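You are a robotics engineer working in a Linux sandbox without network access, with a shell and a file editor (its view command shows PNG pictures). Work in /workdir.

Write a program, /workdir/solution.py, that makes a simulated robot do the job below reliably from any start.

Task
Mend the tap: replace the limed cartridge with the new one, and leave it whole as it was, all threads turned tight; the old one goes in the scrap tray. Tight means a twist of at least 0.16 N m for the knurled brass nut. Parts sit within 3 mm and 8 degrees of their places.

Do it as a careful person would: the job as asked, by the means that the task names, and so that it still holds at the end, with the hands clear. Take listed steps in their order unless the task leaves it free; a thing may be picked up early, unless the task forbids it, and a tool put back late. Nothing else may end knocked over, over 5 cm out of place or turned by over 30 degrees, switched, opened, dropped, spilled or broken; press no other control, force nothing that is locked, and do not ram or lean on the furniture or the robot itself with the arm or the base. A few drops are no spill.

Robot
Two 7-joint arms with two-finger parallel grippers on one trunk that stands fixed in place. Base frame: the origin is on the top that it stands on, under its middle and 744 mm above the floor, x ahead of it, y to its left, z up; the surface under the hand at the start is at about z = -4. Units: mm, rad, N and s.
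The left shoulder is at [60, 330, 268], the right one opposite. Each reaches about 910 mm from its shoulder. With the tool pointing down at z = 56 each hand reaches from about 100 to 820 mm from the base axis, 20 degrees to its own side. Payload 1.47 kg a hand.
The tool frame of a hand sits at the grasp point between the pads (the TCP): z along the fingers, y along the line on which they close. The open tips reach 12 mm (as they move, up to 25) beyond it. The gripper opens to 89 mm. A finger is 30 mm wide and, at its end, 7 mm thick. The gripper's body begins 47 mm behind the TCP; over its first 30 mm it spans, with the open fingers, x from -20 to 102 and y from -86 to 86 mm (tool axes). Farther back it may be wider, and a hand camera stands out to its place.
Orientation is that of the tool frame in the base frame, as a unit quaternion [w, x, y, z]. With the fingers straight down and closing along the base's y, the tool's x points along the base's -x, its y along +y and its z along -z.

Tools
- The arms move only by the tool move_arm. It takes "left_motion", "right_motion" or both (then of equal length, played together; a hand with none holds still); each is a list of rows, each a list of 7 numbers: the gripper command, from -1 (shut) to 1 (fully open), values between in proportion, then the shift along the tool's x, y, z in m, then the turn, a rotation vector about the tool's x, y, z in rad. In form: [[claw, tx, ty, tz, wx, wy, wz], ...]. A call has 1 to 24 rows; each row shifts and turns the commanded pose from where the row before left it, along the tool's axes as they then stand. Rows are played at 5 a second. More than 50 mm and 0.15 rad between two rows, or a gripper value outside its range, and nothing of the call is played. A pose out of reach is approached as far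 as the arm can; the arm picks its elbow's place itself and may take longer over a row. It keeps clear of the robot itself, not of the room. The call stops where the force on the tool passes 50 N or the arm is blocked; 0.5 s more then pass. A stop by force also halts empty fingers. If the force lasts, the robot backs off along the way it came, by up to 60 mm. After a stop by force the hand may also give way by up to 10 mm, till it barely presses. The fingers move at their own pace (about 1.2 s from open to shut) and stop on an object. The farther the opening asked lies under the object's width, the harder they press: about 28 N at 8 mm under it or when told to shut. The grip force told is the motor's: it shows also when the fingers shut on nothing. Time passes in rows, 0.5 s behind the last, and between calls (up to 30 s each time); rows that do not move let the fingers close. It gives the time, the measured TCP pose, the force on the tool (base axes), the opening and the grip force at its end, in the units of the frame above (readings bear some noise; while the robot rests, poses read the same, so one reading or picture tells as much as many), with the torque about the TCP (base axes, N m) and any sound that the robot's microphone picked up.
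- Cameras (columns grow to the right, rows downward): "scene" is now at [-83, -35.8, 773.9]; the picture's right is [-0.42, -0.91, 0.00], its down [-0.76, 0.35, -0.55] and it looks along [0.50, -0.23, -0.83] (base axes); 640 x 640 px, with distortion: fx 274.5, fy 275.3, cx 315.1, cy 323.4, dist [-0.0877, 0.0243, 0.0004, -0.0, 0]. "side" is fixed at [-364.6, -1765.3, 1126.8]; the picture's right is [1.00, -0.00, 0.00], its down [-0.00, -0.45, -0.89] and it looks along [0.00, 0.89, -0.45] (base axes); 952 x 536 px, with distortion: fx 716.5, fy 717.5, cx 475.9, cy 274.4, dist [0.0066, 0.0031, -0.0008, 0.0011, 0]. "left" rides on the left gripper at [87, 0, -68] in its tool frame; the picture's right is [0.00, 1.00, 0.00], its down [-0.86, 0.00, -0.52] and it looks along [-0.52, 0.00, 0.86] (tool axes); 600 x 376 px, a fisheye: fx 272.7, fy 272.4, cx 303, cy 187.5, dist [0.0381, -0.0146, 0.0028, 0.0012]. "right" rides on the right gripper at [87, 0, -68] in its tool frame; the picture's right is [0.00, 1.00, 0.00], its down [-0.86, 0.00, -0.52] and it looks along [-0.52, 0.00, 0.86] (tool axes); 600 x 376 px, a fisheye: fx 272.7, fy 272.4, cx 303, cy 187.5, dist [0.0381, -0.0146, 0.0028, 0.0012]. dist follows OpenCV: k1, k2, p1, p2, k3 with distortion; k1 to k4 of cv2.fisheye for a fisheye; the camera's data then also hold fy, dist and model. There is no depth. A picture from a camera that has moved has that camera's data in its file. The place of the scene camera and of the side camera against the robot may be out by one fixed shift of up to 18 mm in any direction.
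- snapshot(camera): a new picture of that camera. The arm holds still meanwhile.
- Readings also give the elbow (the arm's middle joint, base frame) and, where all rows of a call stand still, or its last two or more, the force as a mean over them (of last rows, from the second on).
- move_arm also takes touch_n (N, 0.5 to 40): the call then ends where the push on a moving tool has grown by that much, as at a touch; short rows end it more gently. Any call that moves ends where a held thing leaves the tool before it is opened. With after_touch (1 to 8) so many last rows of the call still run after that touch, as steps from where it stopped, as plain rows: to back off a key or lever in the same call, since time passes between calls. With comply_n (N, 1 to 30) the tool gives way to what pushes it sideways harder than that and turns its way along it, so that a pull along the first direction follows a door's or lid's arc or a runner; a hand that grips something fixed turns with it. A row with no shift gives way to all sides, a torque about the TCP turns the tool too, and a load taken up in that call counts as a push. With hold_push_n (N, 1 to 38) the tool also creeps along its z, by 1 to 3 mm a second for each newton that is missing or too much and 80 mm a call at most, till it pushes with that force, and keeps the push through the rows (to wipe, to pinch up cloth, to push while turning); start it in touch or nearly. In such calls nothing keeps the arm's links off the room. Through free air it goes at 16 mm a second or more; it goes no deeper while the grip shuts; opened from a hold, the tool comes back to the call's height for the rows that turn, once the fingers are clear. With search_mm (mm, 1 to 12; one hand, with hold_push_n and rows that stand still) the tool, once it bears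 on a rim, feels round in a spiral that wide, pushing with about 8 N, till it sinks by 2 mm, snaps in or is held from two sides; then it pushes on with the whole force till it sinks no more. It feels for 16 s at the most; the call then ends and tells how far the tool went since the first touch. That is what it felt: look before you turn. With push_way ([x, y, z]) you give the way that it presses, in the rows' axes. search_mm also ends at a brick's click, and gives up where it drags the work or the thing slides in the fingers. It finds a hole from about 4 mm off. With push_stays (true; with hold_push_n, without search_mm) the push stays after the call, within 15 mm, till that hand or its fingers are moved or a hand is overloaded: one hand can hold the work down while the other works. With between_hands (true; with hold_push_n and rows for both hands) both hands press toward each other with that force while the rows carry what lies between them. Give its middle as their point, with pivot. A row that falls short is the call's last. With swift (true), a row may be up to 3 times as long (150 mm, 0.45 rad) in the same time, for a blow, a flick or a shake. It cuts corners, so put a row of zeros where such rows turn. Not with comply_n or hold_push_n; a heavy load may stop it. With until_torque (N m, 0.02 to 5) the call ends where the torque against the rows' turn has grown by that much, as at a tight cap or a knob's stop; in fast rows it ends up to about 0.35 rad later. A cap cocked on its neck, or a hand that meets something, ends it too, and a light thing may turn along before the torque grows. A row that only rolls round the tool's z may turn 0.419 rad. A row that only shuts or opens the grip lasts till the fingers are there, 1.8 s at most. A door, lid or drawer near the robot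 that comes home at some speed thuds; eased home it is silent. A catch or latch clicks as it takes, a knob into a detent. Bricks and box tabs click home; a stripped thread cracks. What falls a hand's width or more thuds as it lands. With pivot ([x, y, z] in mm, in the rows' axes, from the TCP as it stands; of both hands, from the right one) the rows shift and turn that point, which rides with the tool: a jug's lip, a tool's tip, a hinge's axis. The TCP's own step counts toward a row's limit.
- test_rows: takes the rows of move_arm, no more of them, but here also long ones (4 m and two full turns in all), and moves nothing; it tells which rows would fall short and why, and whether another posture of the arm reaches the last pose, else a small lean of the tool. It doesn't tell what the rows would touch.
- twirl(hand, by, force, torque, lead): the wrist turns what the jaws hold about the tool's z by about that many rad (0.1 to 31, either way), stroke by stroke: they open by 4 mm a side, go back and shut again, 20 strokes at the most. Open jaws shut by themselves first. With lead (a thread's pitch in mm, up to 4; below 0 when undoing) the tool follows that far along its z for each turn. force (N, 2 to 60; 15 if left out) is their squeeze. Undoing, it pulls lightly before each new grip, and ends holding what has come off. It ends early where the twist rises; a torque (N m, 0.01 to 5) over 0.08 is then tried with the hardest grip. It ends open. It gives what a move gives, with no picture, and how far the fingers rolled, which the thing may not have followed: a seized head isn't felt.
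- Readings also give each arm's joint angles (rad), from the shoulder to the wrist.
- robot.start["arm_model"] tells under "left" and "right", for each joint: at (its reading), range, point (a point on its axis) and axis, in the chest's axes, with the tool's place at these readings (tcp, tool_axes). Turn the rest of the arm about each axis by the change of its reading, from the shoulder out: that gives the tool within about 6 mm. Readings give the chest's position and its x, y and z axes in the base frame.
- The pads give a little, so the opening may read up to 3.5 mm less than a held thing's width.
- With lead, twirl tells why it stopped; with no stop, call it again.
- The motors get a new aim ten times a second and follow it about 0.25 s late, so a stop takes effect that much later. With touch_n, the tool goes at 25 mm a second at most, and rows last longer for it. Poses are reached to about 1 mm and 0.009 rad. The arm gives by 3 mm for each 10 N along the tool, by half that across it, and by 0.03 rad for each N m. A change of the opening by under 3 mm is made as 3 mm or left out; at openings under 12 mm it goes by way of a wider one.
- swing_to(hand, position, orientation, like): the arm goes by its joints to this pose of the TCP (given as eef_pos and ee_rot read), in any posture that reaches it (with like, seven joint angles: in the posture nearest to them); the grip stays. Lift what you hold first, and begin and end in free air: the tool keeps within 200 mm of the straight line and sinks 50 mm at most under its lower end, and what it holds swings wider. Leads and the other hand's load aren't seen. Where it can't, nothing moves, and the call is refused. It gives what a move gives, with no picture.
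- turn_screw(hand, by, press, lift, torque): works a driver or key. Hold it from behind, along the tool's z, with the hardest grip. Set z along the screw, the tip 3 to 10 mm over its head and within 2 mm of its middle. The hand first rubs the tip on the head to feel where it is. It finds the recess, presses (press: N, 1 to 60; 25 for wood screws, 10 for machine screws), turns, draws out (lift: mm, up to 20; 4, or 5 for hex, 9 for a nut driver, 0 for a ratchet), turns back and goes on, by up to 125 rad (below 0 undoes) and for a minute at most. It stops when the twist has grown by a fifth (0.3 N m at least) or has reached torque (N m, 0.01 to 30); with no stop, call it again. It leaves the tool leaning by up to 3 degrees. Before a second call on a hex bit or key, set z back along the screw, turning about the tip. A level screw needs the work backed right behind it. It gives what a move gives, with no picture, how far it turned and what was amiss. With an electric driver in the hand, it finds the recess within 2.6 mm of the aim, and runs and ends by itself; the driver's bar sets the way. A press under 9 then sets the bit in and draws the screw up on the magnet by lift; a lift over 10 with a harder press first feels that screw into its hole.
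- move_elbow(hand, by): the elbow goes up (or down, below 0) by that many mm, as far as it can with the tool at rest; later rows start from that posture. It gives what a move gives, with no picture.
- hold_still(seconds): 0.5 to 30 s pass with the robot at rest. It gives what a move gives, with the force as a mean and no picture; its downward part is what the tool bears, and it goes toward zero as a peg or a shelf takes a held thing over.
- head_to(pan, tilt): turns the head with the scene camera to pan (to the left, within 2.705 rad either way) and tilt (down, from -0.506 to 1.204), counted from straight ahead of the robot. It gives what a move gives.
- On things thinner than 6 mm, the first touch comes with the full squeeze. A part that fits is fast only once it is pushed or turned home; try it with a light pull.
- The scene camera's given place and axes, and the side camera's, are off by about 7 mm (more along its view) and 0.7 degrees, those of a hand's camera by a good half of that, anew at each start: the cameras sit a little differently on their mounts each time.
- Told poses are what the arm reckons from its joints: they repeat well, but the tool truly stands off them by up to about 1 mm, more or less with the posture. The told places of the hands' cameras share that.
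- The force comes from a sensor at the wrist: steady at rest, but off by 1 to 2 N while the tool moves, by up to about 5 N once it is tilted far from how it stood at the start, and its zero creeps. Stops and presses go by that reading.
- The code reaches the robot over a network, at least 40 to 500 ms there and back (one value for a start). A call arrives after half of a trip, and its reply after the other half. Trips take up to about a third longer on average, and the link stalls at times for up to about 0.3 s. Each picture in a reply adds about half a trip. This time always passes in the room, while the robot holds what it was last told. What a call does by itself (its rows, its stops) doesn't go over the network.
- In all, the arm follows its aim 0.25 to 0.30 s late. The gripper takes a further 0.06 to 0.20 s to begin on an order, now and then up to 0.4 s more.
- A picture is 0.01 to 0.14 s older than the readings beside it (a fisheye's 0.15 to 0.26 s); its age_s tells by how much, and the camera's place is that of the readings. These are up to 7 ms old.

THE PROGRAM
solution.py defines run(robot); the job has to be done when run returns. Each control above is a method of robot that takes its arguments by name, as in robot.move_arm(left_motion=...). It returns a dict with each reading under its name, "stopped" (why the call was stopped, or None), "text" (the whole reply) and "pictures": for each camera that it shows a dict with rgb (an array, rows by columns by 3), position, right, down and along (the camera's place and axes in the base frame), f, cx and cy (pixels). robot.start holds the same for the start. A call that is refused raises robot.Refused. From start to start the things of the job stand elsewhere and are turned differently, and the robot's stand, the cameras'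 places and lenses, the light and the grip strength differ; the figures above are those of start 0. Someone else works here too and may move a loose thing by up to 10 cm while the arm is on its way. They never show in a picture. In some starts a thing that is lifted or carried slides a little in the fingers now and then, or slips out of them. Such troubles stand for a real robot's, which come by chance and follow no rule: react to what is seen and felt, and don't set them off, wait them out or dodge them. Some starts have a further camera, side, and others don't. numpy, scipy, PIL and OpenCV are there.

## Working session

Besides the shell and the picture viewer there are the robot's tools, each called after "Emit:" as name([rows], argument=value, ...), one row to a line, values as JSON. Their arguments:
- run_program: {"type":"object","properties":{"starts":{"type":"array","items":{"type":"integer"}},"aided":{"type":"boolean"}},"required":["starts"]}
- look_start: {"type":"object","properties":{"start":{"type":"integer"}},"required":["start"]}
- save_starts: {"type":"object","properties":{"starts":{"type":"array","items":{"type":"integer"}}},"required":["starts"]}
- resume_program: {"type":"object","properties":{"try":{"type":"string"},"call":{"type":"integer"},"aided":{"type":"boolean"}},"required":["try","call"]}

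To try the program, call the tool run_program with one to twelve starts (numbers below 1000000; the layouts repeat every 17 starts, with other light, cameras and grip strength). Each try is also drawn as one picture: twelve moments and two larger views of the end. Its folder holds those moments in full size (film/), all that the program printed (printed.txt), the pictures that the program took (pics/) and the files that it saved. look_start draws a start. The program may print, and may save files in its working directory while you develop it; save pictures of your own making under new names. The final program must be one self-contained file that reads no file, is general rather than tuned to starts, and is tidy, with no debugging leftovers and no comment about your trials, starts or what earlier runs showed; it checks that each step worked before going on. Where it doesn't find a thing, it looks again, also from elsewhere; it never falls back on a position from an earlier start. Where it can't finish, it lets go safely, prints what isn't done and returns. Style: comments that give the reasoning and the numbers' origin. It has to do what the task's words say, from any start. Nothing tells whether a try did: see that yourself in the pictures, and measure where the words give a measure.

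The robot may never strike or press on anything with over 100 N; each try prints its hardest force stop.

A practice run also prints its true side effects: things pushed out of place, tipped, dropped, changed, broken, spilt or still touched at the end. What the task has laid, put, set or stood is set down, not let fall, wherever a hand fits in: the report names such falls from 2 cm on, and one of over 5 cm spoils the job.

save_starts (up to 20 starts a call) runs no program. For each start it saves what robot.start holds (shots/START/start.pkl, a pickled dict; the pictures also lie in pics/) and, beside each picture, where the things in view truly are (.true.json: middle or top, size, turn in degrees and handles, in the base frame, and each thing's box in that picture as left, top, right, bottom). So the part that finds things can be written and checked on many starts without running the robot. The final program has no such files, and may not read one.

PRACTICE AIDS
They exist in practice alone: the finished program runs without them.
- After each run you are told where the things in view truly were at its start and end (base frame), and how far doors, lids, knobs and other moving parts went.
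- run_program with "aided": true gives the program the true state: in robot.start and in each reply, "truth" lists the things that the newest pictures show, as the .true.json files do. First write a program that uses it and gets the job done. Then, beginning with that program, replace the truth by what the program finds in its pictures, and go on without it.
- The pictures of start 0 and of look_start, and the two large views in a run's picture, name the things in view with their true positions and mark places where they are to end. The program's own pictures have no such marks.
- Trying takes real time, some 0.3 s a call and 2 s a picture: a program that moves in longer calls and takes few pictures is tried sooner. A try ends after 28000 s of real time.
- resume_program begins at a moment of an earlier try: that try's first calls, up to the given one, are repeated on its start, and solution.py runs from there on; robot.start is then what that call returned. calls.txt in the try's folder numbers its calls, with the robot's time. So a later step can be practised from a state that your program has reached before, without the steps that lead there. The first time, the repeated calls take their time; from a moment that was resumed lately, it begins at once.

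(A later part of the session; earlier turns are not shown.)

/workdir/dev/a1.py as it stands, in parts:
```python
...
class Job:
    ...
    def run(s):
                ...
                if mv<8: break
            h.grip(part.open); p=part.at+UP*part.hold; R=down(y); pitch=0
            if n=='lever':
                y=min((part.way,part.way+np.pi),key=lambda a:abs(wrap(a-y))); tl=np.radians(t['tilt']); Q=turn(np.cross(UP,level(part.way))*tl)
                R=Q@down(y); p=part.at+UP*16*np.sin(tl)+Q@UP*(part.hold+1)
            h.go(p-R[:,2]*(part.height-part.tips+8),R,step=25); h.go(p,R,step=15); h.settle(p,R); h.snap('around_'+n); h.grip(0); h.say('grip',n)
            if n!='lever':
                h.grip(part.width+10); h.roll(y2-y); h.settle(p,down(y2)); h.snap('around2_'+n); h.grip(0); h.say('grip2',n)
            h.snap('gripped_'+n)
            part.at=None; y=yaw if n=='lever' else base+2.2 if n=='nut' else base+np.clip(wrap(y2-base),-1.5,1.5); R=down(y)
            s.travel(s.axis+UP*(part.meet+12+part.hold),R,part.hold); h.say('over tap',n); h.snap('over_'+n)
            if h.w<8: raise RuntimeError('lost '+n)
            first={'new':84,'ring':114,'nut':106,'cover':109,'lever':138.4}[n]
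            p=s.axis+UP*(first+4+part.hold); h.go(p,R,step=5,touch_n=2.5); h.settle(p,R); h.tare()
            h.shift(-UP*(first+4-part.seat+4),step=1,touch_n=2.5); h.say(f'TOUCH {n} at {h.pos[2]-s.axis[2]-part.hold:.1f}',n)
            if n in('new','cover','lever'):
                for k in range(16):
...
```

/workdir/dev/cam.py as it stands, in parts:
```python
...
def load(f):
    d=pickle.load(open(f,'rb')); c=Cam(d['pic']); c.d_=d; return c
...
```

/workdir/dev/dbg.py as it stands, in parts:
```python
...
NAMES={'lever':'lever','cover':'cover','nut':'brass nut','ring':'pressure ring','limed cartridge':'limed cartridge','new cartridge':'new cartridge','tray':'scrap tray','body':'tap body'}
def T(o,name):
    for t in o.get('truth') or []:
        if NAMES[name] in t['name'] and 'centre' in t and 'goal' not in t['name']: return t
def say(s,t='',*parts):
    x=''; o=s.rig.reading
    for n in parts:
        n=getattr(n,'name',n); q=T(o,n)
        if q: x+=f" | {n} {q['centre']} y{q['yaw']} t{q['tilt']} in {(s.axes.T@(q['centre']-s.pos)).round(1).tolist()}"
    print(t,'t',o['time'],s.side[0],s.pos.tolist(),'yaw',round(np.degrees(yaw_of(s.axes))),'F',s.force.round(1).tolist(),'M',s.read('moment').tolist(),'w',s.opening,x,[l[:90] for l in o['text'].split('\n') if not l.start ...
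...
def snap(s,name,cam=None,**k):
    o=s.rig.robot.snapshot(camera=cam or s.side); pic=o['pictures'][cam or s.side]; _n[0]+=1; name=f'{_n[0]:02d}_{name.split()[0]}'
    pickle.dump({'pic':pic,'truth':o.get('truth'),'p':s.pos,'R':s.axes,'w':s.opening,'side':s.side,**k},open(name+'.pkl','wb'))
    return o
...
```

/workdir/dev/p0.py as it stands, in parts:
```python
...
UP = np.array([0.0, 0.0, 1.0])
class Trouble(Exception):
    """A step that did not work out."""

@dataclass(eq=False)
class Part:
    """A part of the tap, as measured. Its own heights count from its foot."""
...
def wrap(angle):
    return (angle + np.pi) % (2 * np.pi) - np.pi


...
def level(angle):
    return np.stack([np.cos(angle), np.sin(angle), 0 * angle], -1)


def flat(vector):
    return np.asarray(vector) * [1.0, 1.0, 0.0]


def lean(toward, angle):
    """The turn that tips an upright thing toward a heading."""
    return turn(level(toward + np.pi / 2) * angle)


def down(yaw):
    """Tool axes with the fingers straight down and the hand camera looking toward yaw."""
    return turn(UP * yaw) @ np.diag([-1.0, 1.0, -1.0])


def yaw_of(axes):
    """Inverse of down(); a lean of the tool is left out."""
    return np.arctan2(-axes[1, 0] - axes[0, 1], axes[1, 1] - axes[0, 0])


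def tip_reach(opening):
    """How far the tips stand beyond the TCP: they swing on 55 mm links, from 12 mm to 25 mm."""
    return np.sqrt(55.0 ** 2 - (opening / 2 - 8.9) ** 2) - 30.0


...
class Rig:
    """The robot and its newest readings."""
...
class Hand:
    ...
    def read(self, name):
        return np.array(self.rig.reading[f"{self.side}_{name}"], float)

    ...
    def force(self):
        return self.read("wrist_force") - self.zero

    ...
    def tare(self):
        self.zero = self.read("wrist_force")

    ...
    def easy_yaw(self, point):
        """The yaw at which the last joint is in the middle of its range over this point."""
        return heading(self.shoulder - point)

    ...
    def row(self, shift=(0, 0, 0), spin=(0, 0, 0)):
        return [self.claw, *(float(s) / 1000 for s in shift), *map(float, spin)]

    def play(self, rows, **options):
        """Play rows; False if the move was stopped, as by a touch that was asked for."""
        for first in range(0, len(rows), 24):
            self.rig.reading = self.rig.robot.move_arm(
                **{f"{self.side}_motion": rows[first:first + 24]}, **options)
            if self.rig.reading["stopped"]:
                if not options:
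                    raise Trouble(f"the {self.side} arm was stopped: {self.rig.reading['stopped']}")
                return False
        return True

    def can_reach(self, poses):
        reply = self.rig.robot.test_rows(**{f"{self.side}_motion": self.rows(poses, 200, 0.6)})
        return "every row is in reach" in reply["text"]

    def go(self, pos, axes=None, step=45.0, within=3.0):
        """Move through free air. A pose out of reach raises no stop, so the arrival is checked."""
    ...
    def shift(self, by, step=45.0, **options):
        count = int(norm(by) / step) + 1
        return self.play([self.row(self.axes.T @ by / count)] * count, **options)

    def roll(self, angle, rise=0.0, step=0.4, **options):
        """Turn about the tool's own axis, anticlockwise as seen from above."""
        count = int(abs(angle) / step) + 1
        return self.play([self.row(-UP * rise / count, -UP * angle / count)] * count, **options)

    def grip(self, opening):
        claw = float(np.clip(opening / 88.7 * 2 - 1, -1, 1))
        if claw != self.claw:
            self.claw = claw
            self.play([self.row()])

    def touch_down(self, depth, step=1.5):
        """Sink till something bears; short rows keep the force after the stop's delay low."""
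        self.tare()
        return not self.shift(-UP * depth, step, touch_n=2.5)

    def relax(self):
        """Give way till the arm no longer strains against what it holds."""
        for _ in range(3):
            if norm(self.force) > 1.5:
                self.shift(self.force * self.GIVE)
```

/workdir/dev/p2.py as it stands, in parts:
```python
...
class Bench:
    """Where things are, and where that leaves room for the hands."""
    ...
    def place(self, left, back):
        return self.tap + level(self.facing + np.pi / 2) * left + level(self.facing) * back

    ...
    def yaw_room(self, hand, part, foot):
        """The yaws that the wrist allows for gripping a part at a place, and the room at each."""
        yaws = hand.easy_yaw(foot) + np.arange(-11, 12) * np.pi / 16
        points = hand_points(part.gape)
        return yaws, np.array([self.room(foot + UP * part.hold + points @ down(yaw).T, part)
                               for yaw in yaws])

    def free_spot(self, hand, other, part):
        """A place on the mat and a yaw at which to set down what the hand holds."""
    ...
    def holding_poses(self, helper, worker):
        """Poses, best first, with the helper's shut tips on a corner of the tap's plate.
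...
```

View /workdir/runs/013_start5/film.png

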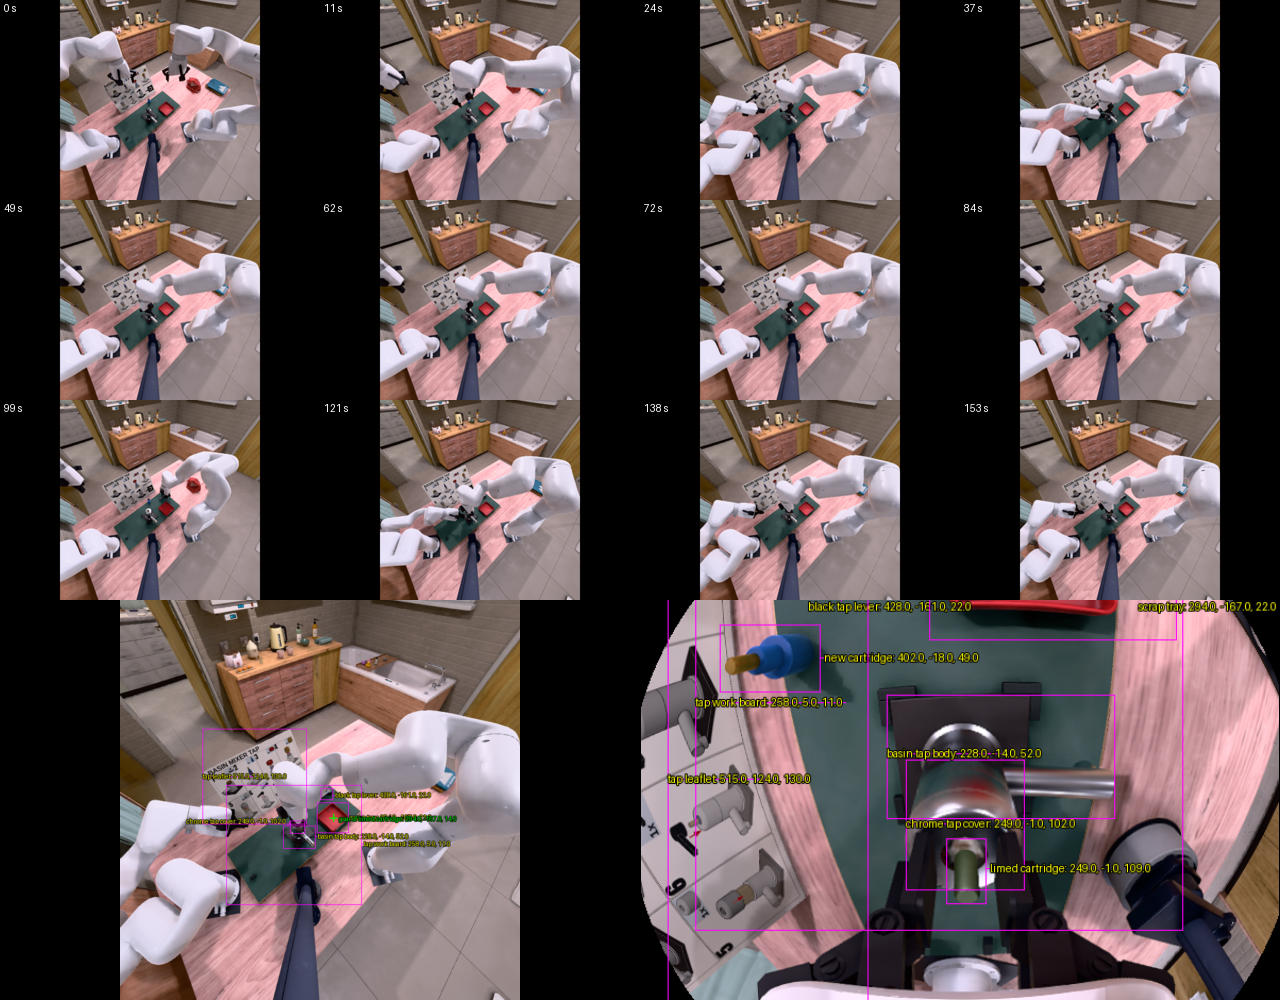

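```bash
cd /workdir && grep -nE " 21[0-9]\.[0-9]" runs/012_start3/calls.txt | cut -c1-120 | head; cat > dev/t2.py <<'E'
def run(robot):
    rig=Rig(robot); h,o=Hand(rig,'left'),Hand(rig,'right'); h.claw=-1.0
    tap=np.array([403.,175,8]); a=np.radians(-145+90); n='limed cartridge'
    N=Part('new cartridge',15,78.4,18,36,60,84,0,38); N.at=np.array([410.,58,8]); B=Bench(tap,a,[N]); B.tray=np.array([239.,122,8])
    h.say('start',n,'body')
    for i in range(4): h.roll(0.03); h.say('twist',n,'body')
    h.shift(UP*4.5); h.say('pull',n,'body')
    for i in range(4): h.roll(0.15); h.say('twist',n,'body')
    h.relax()
    poses=B.holding_poses(o,h); o.grip(0)
    for p,R in poses:
        way=[(p-R[:,2]*180+UP*10,R),(p+UP*10,R)]
        if o.can_reach(way): break
    for w in way: o.go(*w)
    o.touch_down(18); o.shift(-UP*8); o.say('hold')
    for i in range(24):
        h.shift(UP*(1.5 if i else 4)); h.say('pull',n,'body'); print('    helper',o.force.round(1))
E
cat dev/p0.py dev/p2.py dev/dbg.py dev/t2.py > solution.py
```

```text
159:159 210.5 s move_arm
160:160 211.5 s move_arm
161:161 213.3 s move_arm
162:162 214.3 s move_arm
163:163 215.3 s move_arm
164:164 215.5 s snapshot
165:165 216.6 s move_arm
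166:166 217.5 s move_arm
167:167 218.5 s move_arm
168:168 219.5 s move_arm
```

Emit:
resume_program(try="012_start3", call=163, aided=true)

```text
start 3: the program ran to its end; ended at 262 s after 40 calls; force stops 0; side effects: tp limed is still touched; tp body is still touched; picture: runs/014_start3/film.png
truly, at the start (base frame, mm): new cartridge middle [410.0, 58.0, 47.0], turned 126.0 degrees; chrome tap cover middle [403.0, 175.0, 100.0], turned -145.0 degrees; black tap lever middle [386.0, 199.0, 140.0], turned -145.0 degrees; scrap tray top [239.0, 122.0, 12.0], turned -145.0 degrees; basin tap body middle [389.0, 196.0, 50.0], turned -145.0 degrees; tap leaflet middle [603.0, -20.0, 128.0], turned -142.0 degrees; tap work board middle [409.0, 167.0, 9.0], turned -145.0 degrees; scrap tray middle [239.0, 122.0, 20.0], turned -145.0 degrees
truly, at the end (base frame, mm): new cartridge middle [410.0, 58.0, 47.0], turned 126.0 degrees; knurled brass nut middle [453.0, 314.0, 26.0], turned -42.0 degrees; chrome tap cover middle [229.0, -28.0, 30.0], turned 162.0 degrees; black tap lever middle [548.0, 280.0, 17.0], turned -144.0 degrees; limed cartridge middle [403.0, 175.0, 148.0], turned -106.0 degrees; scrap tray top [239.0, 122.0, 12.0], turned -145.0 degrees; tap work board middle [409.0, 167.0, 9.0], turned -145.0 degrees; basin tap body middle [389.0, 197.0, 50.0], turned -145.0 degrees; scrap tray middle [239.0, 122.0, 20.0], turned -145.0 degrees; tap leaflet middle [603.0, -20.0, 128.0], turned -142.0 degrees
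3] []
    helper [-3.6 -4.  13.9]
pull t 248.2 l [401.2, 175.1, 144.8] yaw -163 F [2.5, -2.9, -15.7] M [-0.16, -0.1, 0.0] w 18.1  | body [389.0, 196.0, 50.0] y-145.0 t1 in [-5.2, -23.3, 94.9] []
    helper [-3.7 -4.  13.9]
pull t 250.0 l [403.3, 175.9, 153.3] yaw -163 F [0.2, -0.3, -0.4] M [0.04, 0.02, 0.01] w 18.1  | body [389.0, 197.0, 50.0] y-145.0 t0 in [-7.9, -23.9, 103.4] []
    helper [-3.2 -3.6 14. ]
pull t 251.8 l [403.7, 174.7, 155.9] yaw -163 F [-0.1, -0.1, -0.7] M [0.01, -0.02, 0.01] w 18.1  | body [389.0, 197.0, 50.0] y-145.0 t0 in [-8.0, -25.2, 106.0] []
    helper [-3.4 -3.8 14.1]
pull t 252.8 l [403.6, 174.5, 158.0] yaw -163 F [0.1, -0.3, -0.7] M [0.03, 0.02, 0.01] w 18.1  | body [389.0, 197.0, 50.0] y-145.0 t0 in [-7.8, -25.3, 108.1] []
    helper [-3.4 -3.6 13.9]
pull t 253.7 l [403.4, 174.7, 158.7] yaw -163 F [0.2, -0.3, -0.4] M [0.04, 0.02, 0.0] w 18.1  | body [389.0, 197.0, 50.0] y-145.0 t0 in [-7.7, -25.1, 108.8] []
    helper [-3.5 -3.5 14. ]
pull t 254.7 l [403.3, 174.7, 160.8] yaw -163 F [-0.2, -0.5, -0.7] M [0.07, -0.03, -0.01] w 18.1  | body [389.0, 197.0, 50.0] y-145.0 t0 in [-7.6, -25.1, 110.9] []
    helper [-2.5 -2.8 13.2]
pull t 255.7 l [403.6, 174.5, 161.4] yaw -163 F [-0.3, -0.4, -0.8] M [0.07, -0.04, 0.0] w 18.1  | body [389.0, 197.0, 50.0] y-145.0 t0 in [-7.8, -25.3, 111.5] []
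    helper [-2.7 -2.7 13.3]
pull t 256.7 l [403.0, 174.8, 163.6] yaw -163 F [-0.1, -0.3, -0.8] M [0.04, -0.02, 0.01] w 18.1  | body [389.0, 197.0, 50.0] y-145.0 t0 in [-7.3, -24.9, 113.7] []
    helper [-2.5 -2.7 13.5]
pull t 257.6 l [403.1, 174.8, 164.9] yaw -163 F [-0.1, -0.3, -0.3] M [0.04, -0.02, 0.0] w 18.1  | body [389.0, 197.0, 50.0] y-145.0 t0 in [-7.4, -24.9, 115.0] []
    helper [-2.4 -2.6 13.4]
pull t 258.6 l [403.4, 174.7, 166.3] yaw -163 F [0.0, 0.2, -0.7] M [-0.04, -0.01, -0.01] w 18.1  | body [389.0, 197.0, 50.0] y-145.0 t0 in [-7.7, -25.1, 116.4] []
    helper [-2.6 -2.4 13.3]
pull t 259.6 l [404.3, 175.1, 168.1] yaw -163 F [0.0, 0.0, -0.4] M [0.0, 0.0, 0.01] w 18.1  | body [389.0, 197.0, 50.0] y-145.0 t0 in [-8.7, -24.9, 118.2] []
    helper [-2.3 -2.6 13.1]
pull t 260.6 l [403.8, 174.8, 169.1] yaw -163 F [-0.2, -0.1, -0.6] M [0.02, -0.03, 0.0] w 18.1  | body [389.0, 197.0, 50.0] y-145.0 t0 in [-8.1, -25.1, 119.2] []
    helper [-2.4 -2.6 13.4]
pull t 261.5 l [403.4, 175.2, 171.0] yaw -163 F [-0.1, -0.1, -0.2] M [0.01, 0.0, -0.01] w 18.1  | body [389.0, 197.0, 50.0] y-145.0 t0 in [-7.8, -24.6, 121.1] []
    helper [-2.4 -2.5 13.3]
```

```bash
cd /workdir; grep -v helper runs/014_start3/printed.txt | head -26 | sed 's/ in \[[^]]*\]//g' | cut -c1-220
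```

```text
start t 215.3 l [403.8, 174.7, 129.2] yaw 156 F [-0.1, 0.5, 0.1] M [0.01, -0.04, 0.01] w 18.1  | body [389.0, 196.0, 50.0] y-145.0 t0 []
twist t 216.2 l [403.7, 174.5, 129.2] yaw 156 F [-0.7, -0.2, 0.0] M [0.0, -0.06, -0.26] w 18.1  | body [389.0, 196.0, 50.0] y-145.0 t0 []
twist t 217.2 l [403.7, 174.5, 129.2] yaw 158 F [-0.2, 0.0, -0.1] M [-0.01, 0.0, -0.24] w 18.1  | body [389.0, 196.0, 50.0] y-145.0 t0 []
twist t 218.2 l [403.7, 174.4, 129.2] yaw 160 F [-0.4, -0.1, -0.1] M [-0.02, -0.03, -0.23] w 18.1  | body [389.0, 196.0, 50.0] y-145.0 t0 []
twist t 219.1 l [403.6, 174.8, 129.2] yaw 162 F [0.1, 0.1, -0.1] M [-0.06, -0.05, -0.18] w 18.1  | body [389.0, 196.0, 50.0] y-145.0 t0 []
pull t 220.1 l [403.3, 175.0, 129.4] yaw 162 F [3.5, -1.3, -8.4] M [-0.05, -0.18, -0.11] w 18.1  | body [389.0, 196.0, 50.0] y-145.0 t0 []
twist t 221.1 l [403.2, 175.5, 130.4] yaw 170 F [0.2, 0.1, -7.8] M [-0.01, -0.04, -0.17] w 18.1  | body [389.0, 196.0, 50.0] y-145.0 t0 []
twist t 222.0 l [403.1, 175.3, 131.4] yaw 179 F [0.3, -0.5, -8.3] M [0.06, -0.05, -0.18] w 18.1  | body [389.0, 196.0, 50.0] y-145.0 t0 []
twist t 223.0 l [403.3, 175.2, 132.3] yaw -172 F [0.2, -0.1, -5.4] M [-0.01, 0.01, -0.17] w 18.1  | body [389.0, 196.0, 50.0] y-145.0 t0 []
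twist t 224.0 l [403.6, 175.2, 132.7] yaw -164 F [-0.4, 0.0, -3.0] M [0.01, -0.04, -0.2] w 18.1  | body [389.0, 196.0, 50.0] y-145.0 t0 []
hold t 236.6 r [382.9, 113.9, 36.1] yaw -36 F [-4.2, -5.6, 15.2] M [-0.05, 0.15, 0.12] w 0.0  []
pull t 237.5 l [403.5, 175.2, 132.7] yaw -163 F [4.3, -1.5, -9.1] M [-0.06, -0.14, -0.01] w 18.1  | body [389.0, 196.0, 50.0] y-145.0 t0 []
pull t 238.5 l [403.4, 175.3, 132.7] yaw -163 F [4.9, -2.1, -11.6] M [-0.06, -0.27, 0.01] w 18.1  | body [389.0, 196.0, 50.0] y-145.0 t0 []
pull t 239.5 l [403.0, 175.4, 133.0] yaw -163 F [6.5, -2.9, -15.1] M [-0.05, -0.26, 0.0] w 18.1  | body [389.0, 196.0, 50.0] y-145.0 t0 []
pull t 240.4 l [403.0, 175.3, 133.3] yaw -163 F [5.5, -2.4, -16.5] M [-0.05, -0.3, 0.0] w 18.1  | body [389.0, 196.0, 50.0] y-145.0 t0 []
pull t 241.4 l [402.9, 175.4, 134.3] yaw -163 F [5.8, -2.4, -17.1] M [-0.06, -0.29, 0.0] w 18.1  | body [389.0, 196.0, 50.0] y-145.0 t0 []
pull t 242.4 l [402.4, 175.2, 136.5] yaw -163 F [4.8, -2.1, -16.1] M [-0.08, -0.25, -0.01] w 18.1  | body [389.0, 196.0, 50.0] y-145.0 t0 []
pull t 243.4 l [402.2, 175.2, 138.1] yaw -163 F [4.6, -2.3, -16.1] M [-0.04, -0.28, 0.0] w 18.1  | body [389.0, 196.0, 50.0] y-145.0 t0 []
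pull t 244.3 l [401.8, 175.3, 139.0] yaw -163 F [2.9, -2.3, -15.4] M [-0.13, -0.16, 0.01] w 18.1  | body [389.0, 196.0, 50.0] y-145.0 t1 []
pull t 245.3 l [401.5, 175.3, 140.5] yaw -163 F [3.6, -2.8, -15.6] M [-0.1, -0.19, 0.0] w 18.1  | body [389.0, 196.0, 50.0] y-145.0 t1 []
pull t 246.3 l [401.0, 175.3, 141.7] yaw -163 F [3.6, -2.6, -16.1] M [-0.15, -0.18, 0.0] w 18.1  | body [389.0, 196.0, 50.0] y-145.0 t1 []
pull t 247.2 l [400.9, 175.4, 143.2] yaw -163 F [3.8, -2.8, -16.3] M [-0.13, -0.22, 0.01] w 18.1  | body [389.0, 196.0, 50.0] y-145.0 t1 []
pull t 248.2 l [401.2, 175.1, 144.8] yaw -163 F [2.5, -2.9, -15.7] M [-0.16, -0.1, 0.0] w 18.1  | body [389.0, 196.0, 50.0] y-145.0 t1 []
pull t 250.0 l [403.3, 175.9, 153.3] yaw -163 F [0.2, -0.3, -0.4] M [0.04, 0.02, 0.01] w 18.1  | body [389.0, 197.0, 50.0] y-145.0 t0 []
pull t 251.8 l [403.7, 174.7, 155.9] yaw -163 F [-0.1, -0.1, -0.7] M [0.01, -0.02, 0.01] w 18.1  | body [389.0, 197.0, 50.0] y-145.0 t0 []
pull t 252.8 l [403.6, 174.5, 158.0] yaw -163 F [0.1, -0.3, -0.7] M [0.03, 0.02, 0.01] w 18.1  | body [389.0, 197.0, 50.0] y-145.0 t0 []
```

```bash
cd /workdir && python3 - <<'E'
s=open('dev/p0.py').read()
s=s.replace('''            if self.rig.reading["stopped"]:
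                if not options:
                    raise Trouble(f"the {self.side} arm was stopped: {self.rig.reading['stopped']}")
                return False
''','''            why = self.rig.reading["stopped"]
            if why and not options and "left the tool" not in why:
                raise Trouble(f"the {self.side} arm was stopped: {why}")
            if why:
                return False
''')
s=s.replace('''@dataclass(eq=False)''','''class Dropped(Trouble):
    """A part has slipped out of the fingers."""


@dataclass(eq=False)''')
open('dev/p0.py','w').write(s)
E
cat > dev/p3.py <<'E'
# ---------------------------------------------------------------- the job

STEM_TOP = 138.4     # the highest point of the tap without its lever
PITCH = 2.0          # of the nut's thread
STROKE = 4.4         # of the wrist's last joint, which ends at 3.05 rad either way
TIGHT = 0.26         # N m: well over the 0.16 asked for, and under the 0.3 that undoing takes
LEVER_REST = 0.23    # a loose lever tips by this much, onto the end of its arm


class Job:
    def __init__(self, robot):
        self.rig = Rig(robot)
        self.hand, self.other = Hand(self.rig, "left"), Hand(self.rig, "right")
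        self.lever = Part("lever", 16, 25, 32, 2.5, 119.5, STEM_TOP, 0, 44)
        self.cover = Part("cover", 28, 44, 56, 10, 70, 109, 28, 36)
        self.nut = Part("nut", 23.5, 36, 47, 5, 73, 105, 28, 0)
        self.ring = Part("ring", 14.5, 11, 29, 1.2, 94, 114, 22, 5)
        self.limed = Part("limed cartridge", 15, 78.4, 30, 15, 60, 84, 0, 0)
        self.new = Part("new cartridge", 15, 78.4, 18, 35.5, 60, 84, 0, 25)
        self.bench = None

    # ------------------------------------------------------------ moving about

    def rest(self, hand):
        """Ahead of its own shoulder the hand is clear of the work and of the room beside it."""
        pos = np.array([340.0, 380.0 * hand.sign, 380.0])
        hand.go(pos, down(hand.easy_yaw(pos) + np.clip(hand.twist(), -2.2, 2.2)), within=40)

    def travel(self, pos, axes, load=None, within=3.0):
        """Up, across above the tap's height, and down. What is carried is checked on the way."""
        hand = self.hand
        height = self.bench.tap[2] + (STEM_TOP + 14 + load.hold if load else 182)
        legs = [(flat(pos) + UP * max(height, pos[2]), axes)]
        if hand.pos[2] < height - 3:
            legs.insert(0, (flat(hand.pos) + UP * height, hand.axes))
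        if pos[2] < height:
            legs.append((pos, axes))
        for leg in legs:
            hand.go(*leg, step=30, within=within if leg is legs[-1] else 5.0)
            if load:
                hand.say(' carry', load) #D
                self.check_held(load)

    def check_held(self, part):
        if self.hand.opening < part.width - 5:
            raise Dropped(f"the {part.name} slipped out of the fingers")

    def over_tap(self, height):
        return self.bench.tap + UP * height

    def tap_axes(self, twist):
        return down(self.hand.easy_yaw(self.bench.tap) + twist)

    def lever_axes(self, way):
        """Tool axes over the tap with the jaws beside the lever's arm."""
        twist = wrap(way - self.hand.easy_yaw(self.bench.tap))
        return self.tap_axes(min(twist, wrap(twist + np.pi), key=abs))

    # ------------------------------------------------------------ taking apart

    def seize(self, part, axes, height=None):
        """Grip a part on the tap. Giving way then centres the hand along the jaws' line."""
        hand = self.hand
        pos = self.over_tap(part.seat + part.hold if height is None else height)
        hand.grip(part.gape)
        if norm(flat(hand.pos - pos)) > 10:
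            self.travel(self.over_tap(182), axes)
        hand.go(pos, axes, step=20, within=0.8)
        hand.tare()
        hand.grip(0)
        hand.say('seize', part) #D
        if abs(hand.opening - part.width) > 4:
            raise Trouble(f"the {part.name} is not where it belongs on the tap")
        hand.relax()
        jaws = flat(hand.axes[:, 1])
        self.bench.tap += jaws * ((hand.pos - self.bench.tap) @ jaws)

    def pop_off(self, part):
        """The lever and the cover snap on and let go at a pull just under the tap's weight."""
        hand = self.hand
        if part is self.lever:
            self.seize(part, self.lever_axes(part.way))
        else:
            # Two grips at right angles tell the tap's axis by feel, better than the camera does.
            side = np.sign(hand.twist())
            self.seize(part, self.tap_axes(side * 1.2))
            self.seize(part, self.tap_axes(side * (1.2 - np.pi / 2)))
        hand.shift(UP * 9)
        hand.say('POP', part, 'body') #D
        if hand.force[2] < -5:
            hand.relax()
            raise Trouble(f"the {part.name} does not come off")

    def unscrew(self, nut):
        hand = self.hand
        rise = PITCH * STROKE / (2 * np.pi)
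        for stroke in range(9):
            self.seize(nut, self.tap_axes(-STROKE / 2), nut.seat + nut.hold + min(stroke * rise, 6))
            hand.roll(STROKE, rise)
            # A trial lift takes 5 N on the thread and only the nut's weight off it.
            hand.shift(UP * 3)
            hand.say('stroke', nut) #D
            if hand.force[2] > -2.5:
                hand.shift(UP * 3)
                if hand.force[2] > -2.5:
                    return
            hand.relax()
            hand.grip(nut.gape)
            hand.roll(-STROKE)
        raise Trouble("the nut does not come off its thread")

    def lift_off(self, ring):
        self.seize(ring, self.tap_axes(np.clip(self.hand.twist(), -1.5, 1.5)))

    def twist_out(self, cartridge):
        """Its seal holds more than the tap weighs, but slides at a light pull while it is turned."""
        hand = self.hand
        rim = cartridge.meets + 2 + tip_reach(cartridge.width)   # tips just over the tap's neck
        # First half way, which bares more of its body for the grip that carries it.
        for lift in (11, 18):
            self.seize(cartridge, self.tap_axes(-1.8), rim)
            start, way = hand.pos, 1
            for _ in range(30):
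                if hand.pos[2] > start[2] + lift - 1.5:
                    break
                way = -np.sign(hand.twist()) if abs(hand.twist()) > 1.7 else way
                hand.roll(0.5 * way, np.clip(0.4 * (hand.force[2] + 11), -2, 3), step=0.17)
                hand.say('twist', cartridge, 'body') #D
                self.check_held(cartridge)
            else:
                raise Trouble("the limed cartridge does not come out")
            hand.relax()

    def take_off(self, part, loosen):
        hand = self.hand
        loosen(part)
        # Were the tap still hanging on, its weight would show after a few mm.
        hand.shift(UP * 5)
        if hand.force[2] < -6:
            raise Trouble(f"the {part.name} still hangs on the tap")
        hand.go(self.over_tap((part.meets if part is self.limed else STEM_TOP) + 14 + part.hold), step=12)
        hand.say('off', part, 'body'); hand.snap('held_' + part.name) #D
        self.check_held(part)
        if part is self.limed:
            self.scrap(part)
        else:
            self.park(part)

    def set_down(self, part, foot, axes):
        hand = self.hand
        self.travel(foot - axes[:, 2] * part.hold + UP * 18, axes, part)
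        if not hand.touch_down(30, step=2):
            self.check_held(part)
            raise Trouble(f"the {part.name} found nothing to stand on")
        hand.say('down', part) #D
        hand.grip(part.gape)
        hand.go(hand.pos - axes[:, 2] * (part.height - part.tips + 25), step=20)
        part.at = foot
        hand.snap('parked_' + part.name) #D

    def park(self, part):
        foot, yaw = self.bench.free_spot(self.hand, self.other, part)
        axes = down(yaw)
        if part is self.lever:
            part.way += yaw - yaw_of(self.hand.axes)
            axes = lean(part.way, LEVER_REST) @ axes
        self.set_down(part, foot, axes)

    def tray_pose(self):
        """Foot and tool axes for the tray; at the ends of the arm's reach the tool leans."""
        span, out = self.hand.span(self.bench.tray), self.hand.easy_yaw(self.bench.tray) + np.pi
        nearer = np.clip(np.clip(span, 300, 650) - span, -15, 15)
        angle = np.arcsin((np.clip(span + nearer, 270, 680) - span - nearer) / 330)
        return self.bench.tray + level(out) * nearer + UP * 6, lean(out, angle) @ down(out + np.pi)

    def scrap(self, part):
        for _ in range(4):
            foot, axes = self.tray_pose()
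            self.travel(foot - axes[:, 2] * part.hold + UP * 100, axes, part)
            before = self.bench.tray
            self.find_tray()
            if norm(self.bench.tray - before) < 15:
                break
        self.set_down(part, *self.tray_pose())

    # ------------------------------------------------------------ putting together

    def grip_yaws(self, part):
        """Yaws for gripping a loose part: if there is room, two at right angles, which centre it."""
        yaws, rooms = self.bench.yaw_room(self.hand, part, part.at)
        if part is self.lever:
            along = [part.way, part.way + np.pi]
            return [max(along, key=lambda yaw: min(rooms[np.argmin(abs(wrap(yaws - yaw)))], 15)
                        - 10 * abs(wrap(yaw - yaws[11])))]
        pairs = np.minimum(rooms[:-8], rooms[8:])
        best = np.argmax(np.minimum(pairs, 25) - 0.1 * abs(np.arange(15) - 7))
        return [yaws[best], yaws[best + 8]] if pairs[best] > 4 else [yaws[np.argmax(rooms)]]

    def pick_up(self, part):
        hand = self.hand
        hand.grip(88)
        for _ in range(4):
            before = part.at
            self.travel(part.at + UP * max(part.height + 60, 110), down(self.grip_yaws(part)[0]))
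            self.find(part)
            if norm(part.at - before) < 10:
                break
        tip = lean(part.way, part.tilt)
        pos = part.at + tip @ UP * part.hold
        for number, yaw in enumerate(self.grip_yaws(part)):
            axes = tip @ down(yaw)
            hand.grip(part.gape)
            if number == 0:
                hand.go(pos - axes[:, 2] * (part.height - part.tips + 8), axes, step=25)
            hand.go(pos, axes, step=15, within=0.8)
            hand.snap('around_' + part.name) #D
            hand.grip(0)
            hand.say('grip', part) #D
        hand.snap('gripped_' + part.name) #D
        self.check_held(part)
        part.at = None

    def ease_in(self, limit, spin=0.0):
        """Push in small steps and give way sideways, up to a force. True if the part went on."""
        hand = self.hand
        start = hand.pos[2]
        for _ in range(14):
            if hand.force[2] > limit or hand.pos[2] < start - 4:
                break
            push = flat(hand.force) * hand.GIVE - UP * 1.3
            hand.play([hand.row(hand.axes.T @ push, UP * spin)])
            hand.say('  ease') #D
        return hand.pos[2] < start - 4

    def feed_on(self, part, axes):
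        """Lower a part onto the tap till it rests near its seat; where it catches, try beside."""
        hand = self.hand
        self.travel(self.over_tap(STEM_TOP + 14 + part.hold), axes, part, within=1.0)
        hand.snap('over_' + part.name) #D
        if part.meets < STEM_TOP:
            hand.touch_down(STEM_TOP - part.meets + 6, step=3)
        around = [level(angle) * radius for radius, count in ((1.3, 4), (2.5, 8))
                  for angle in np.arange(count) * 2 * np.pi / count]
        for offset in [np.zeros(3)] + around:
            hand.go(flat(self.bench.tap + axes @ offset) + UP * hand.pos[2], axes, within=0.5)
            hand.tare()
            for _ in range(4):
                gap = hand.pos[2] - self.over_tap(part.seat + part.hold)[2]
                hand.shift(-UP * (gap + 2), 1.2, touch_n=2.5)
                self.check_held(part)
                gap = hand.pos[2] - self.over_tap(part.seat + part.hold)[2]
                hand.say(f'TOUCH {part.name} gap {gap:.1f} off {offset.round(1)}', part) #D
                if gap < 13:
                    return
                if part is self.new:
                    if self.ease_in(12, 0.1):
                        return
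                    break
                if not self.ease_in(4):
                    break
            hand.relax()
            hand.shift(UP * 2.5)
        raise Trouble(f"the {part.name} does not go onto the tap")

    def press_home(self, part):
        """Let go, press on the part's top with the fingertips, and tell by the height if it is home."""
        hand = self.hand
        hand.relax()
        hand.grip(part.gape)
        home = self.over_tap(part.seat + part.height + tip_reach(part.straddle))
        hand.go(home + UP * (32 if part is self.new else 14), step=15, within=0.8)
        hand.snap('unpressed_' + part.name) #D
        hand.grip(part.straddle)
        hand.touch_down(36 if part is self.new else 18)
        for _ in range(30):
            if hand.force[2] > part.push - 1 or "snap" in self.rig.reading["text"]:
                break
            hand.shift(flat(hand.force) * 0.1 - UP * min(2.5, 0.4 * (part.push - hand.force[2]) + 0.3))
        proud = hand.pos[2] - home[2]
        hand.say(f'HOME {part.name} {proud:.1f}', part) #D
        hand.relax()
        hand.go(self.over_tap(185), step=20)
        hand.grip(88); hand.snap('after_' + part.name) #D
        if abs(proud) > 2:
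            raise Trouble(f"the {part.name} sits {proud:.1f} mm off its place")

    def screw_on(self, nut):
        hand = self.hand
        rise = PITCH * STROKE / (2 * np.pi)
        for stroke in range(1, 10):
            hand.shift(-UP * 1.0)
            done = not hand.roll(-STROKE, -rise, step=0.2, until_torque=0.12)
            hand.say('screw', nut) #D
            if done:
                break
            hand.grip(nut.gape)
            hand.roll(STROKE)
            self.seize(nut, self.tap_axes(STROKE / 2), nut.seat + nut.hold + max(6.5 - stroke * rise, 0))
        self.seize(nut, self.tap_axes(max(hand.twist(), -1.0)))
        zero = hand.read("moment")[2]
        for _ in range(30):
            hand.roll(-0.04)
            hand.say('tighten', nut) #D
            if hand.read("moment")[2] - zero >= TIGHT:
                return
        raise Trouble("the nut does not come tight")

    def put_on(self, part):
        self.pick_up(part)
        if part is self.lever:
            axes = down(yaw_of(self.hand.axes) + self.bench.facing + np.pi - part.way)
        else:
            axes = self.tap_axes(STROKE / 2 if part is self.nut else np.clip(self.hand.twist(), -0.6, 1.5))
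        self.feed_on(part, axes)
        if part is self.nut:
            self.screw_on(part)
        self.press_home(part)

    def mend(self):
        self.survey()
        self.take_off(self.lever, self.pop_off)
        self.take_off(self.cover, self.pop_off)
        self.take_off(self.nut, self.unscrew)
        self.take_off(self.ring, self.lift_off)
        self.take_off(self.limed, self.twist_out)
        for part in (self.new, self.ring, self.nut, self.cover, self.lever):
            self.put_on(part)
        self.hand.go(self.over_tap(300))


def run(robot):
    job = Job(robot)
    try:
        job.mend()
        print("ALLDONE") #D
    except Trouble as trouble:
        print("Not done:", trouble)
        job.hand.say('END', *NAMES); job.hand.snap('end'); job.hand.grip(88); job.travel(job.over_tap(280), job.tap_axes(0)); job.hand.snap('end'); job.hand.say('END', *NAMES) #D
    print('\n'*3000) #D
E
cat > dev/stub.py <<'E'
def survey(s):
    st=s.rig.robot.start; c=T(st,'cover'); tap=np.array(c['centre'])-UP*92; a=np.radians(c['yaw']+90)
    s.bench=B=Bench(tap,a,[s.lever,s.cover,s.nut,s.ring,s.limed,s.new])
    s.hand,s.other=sorted([s.hand,s.other],key=lambda h:max(h.span(B.place(u,0)) for u in (-170,170))); h=s.hand
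    s.rest(s.other); sg=np.sign(h.twist()); q=[]
    for tw,z in ((2.0,330),(0.7,200),(-0.6,280),(-1.9,200)):
        h.go(tap+UP*z,s.tap_axes(sg*tw)); q.append(h.snap('cal'))
    g=lambda n:flat(next(T(o,n) for o in q+[st] if T(o,n))['centre'])+UP*tap[2]
    B.tray=g('tray'); s.new.at=g('new cartridge'); s.lever.way=a+np.pi
    h.grip(0); h.go(tap+UP*180,s.lever_axes(a)); h.touch_down(20); h.say('REF'); B.tap[2]=h.pos[2]-144.5-tip_reach(0)
Job.survey=survey
def find(s,part):
    t=T(s.hand.snap('find_'+part.name),part.name)
    if t is None: raise Trouble('not seen')
    at=flat(t['centre'])+UP*s.bench.tap[2]; part.tilt=0
    if part is s.lever:
        part.way=np.radians(t['yaw']-90); part.tilt=np.radians(t['tilt']); at+=-level(part.way)*(29.5+(2 if t['tilt']>8 else 0))+UP*16*np.sin(part.tilt)
    print('FOUND',part.name,'moved',norm(at-part.at).round(0),'tilt',t['tilt'],s.rig.reading['time']); part.at=at
Job.find=find
def find_tray(s):
    t=T(s.hand.snap('tray'),'tray'); at=flat(t['centre'])+UP*s.bench.tap[2]; print('FOUND tray moved',norm(at-s.bench.tray).round(0)); s.bench.tray=at
Job.find_tray=find_tray
E
cat dev/p0.py dev/p2.py dev/p3.py dev/dbg.py dev/stub.py > solution.py; python3 -c "import solution"
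```

```text
(no output)
```

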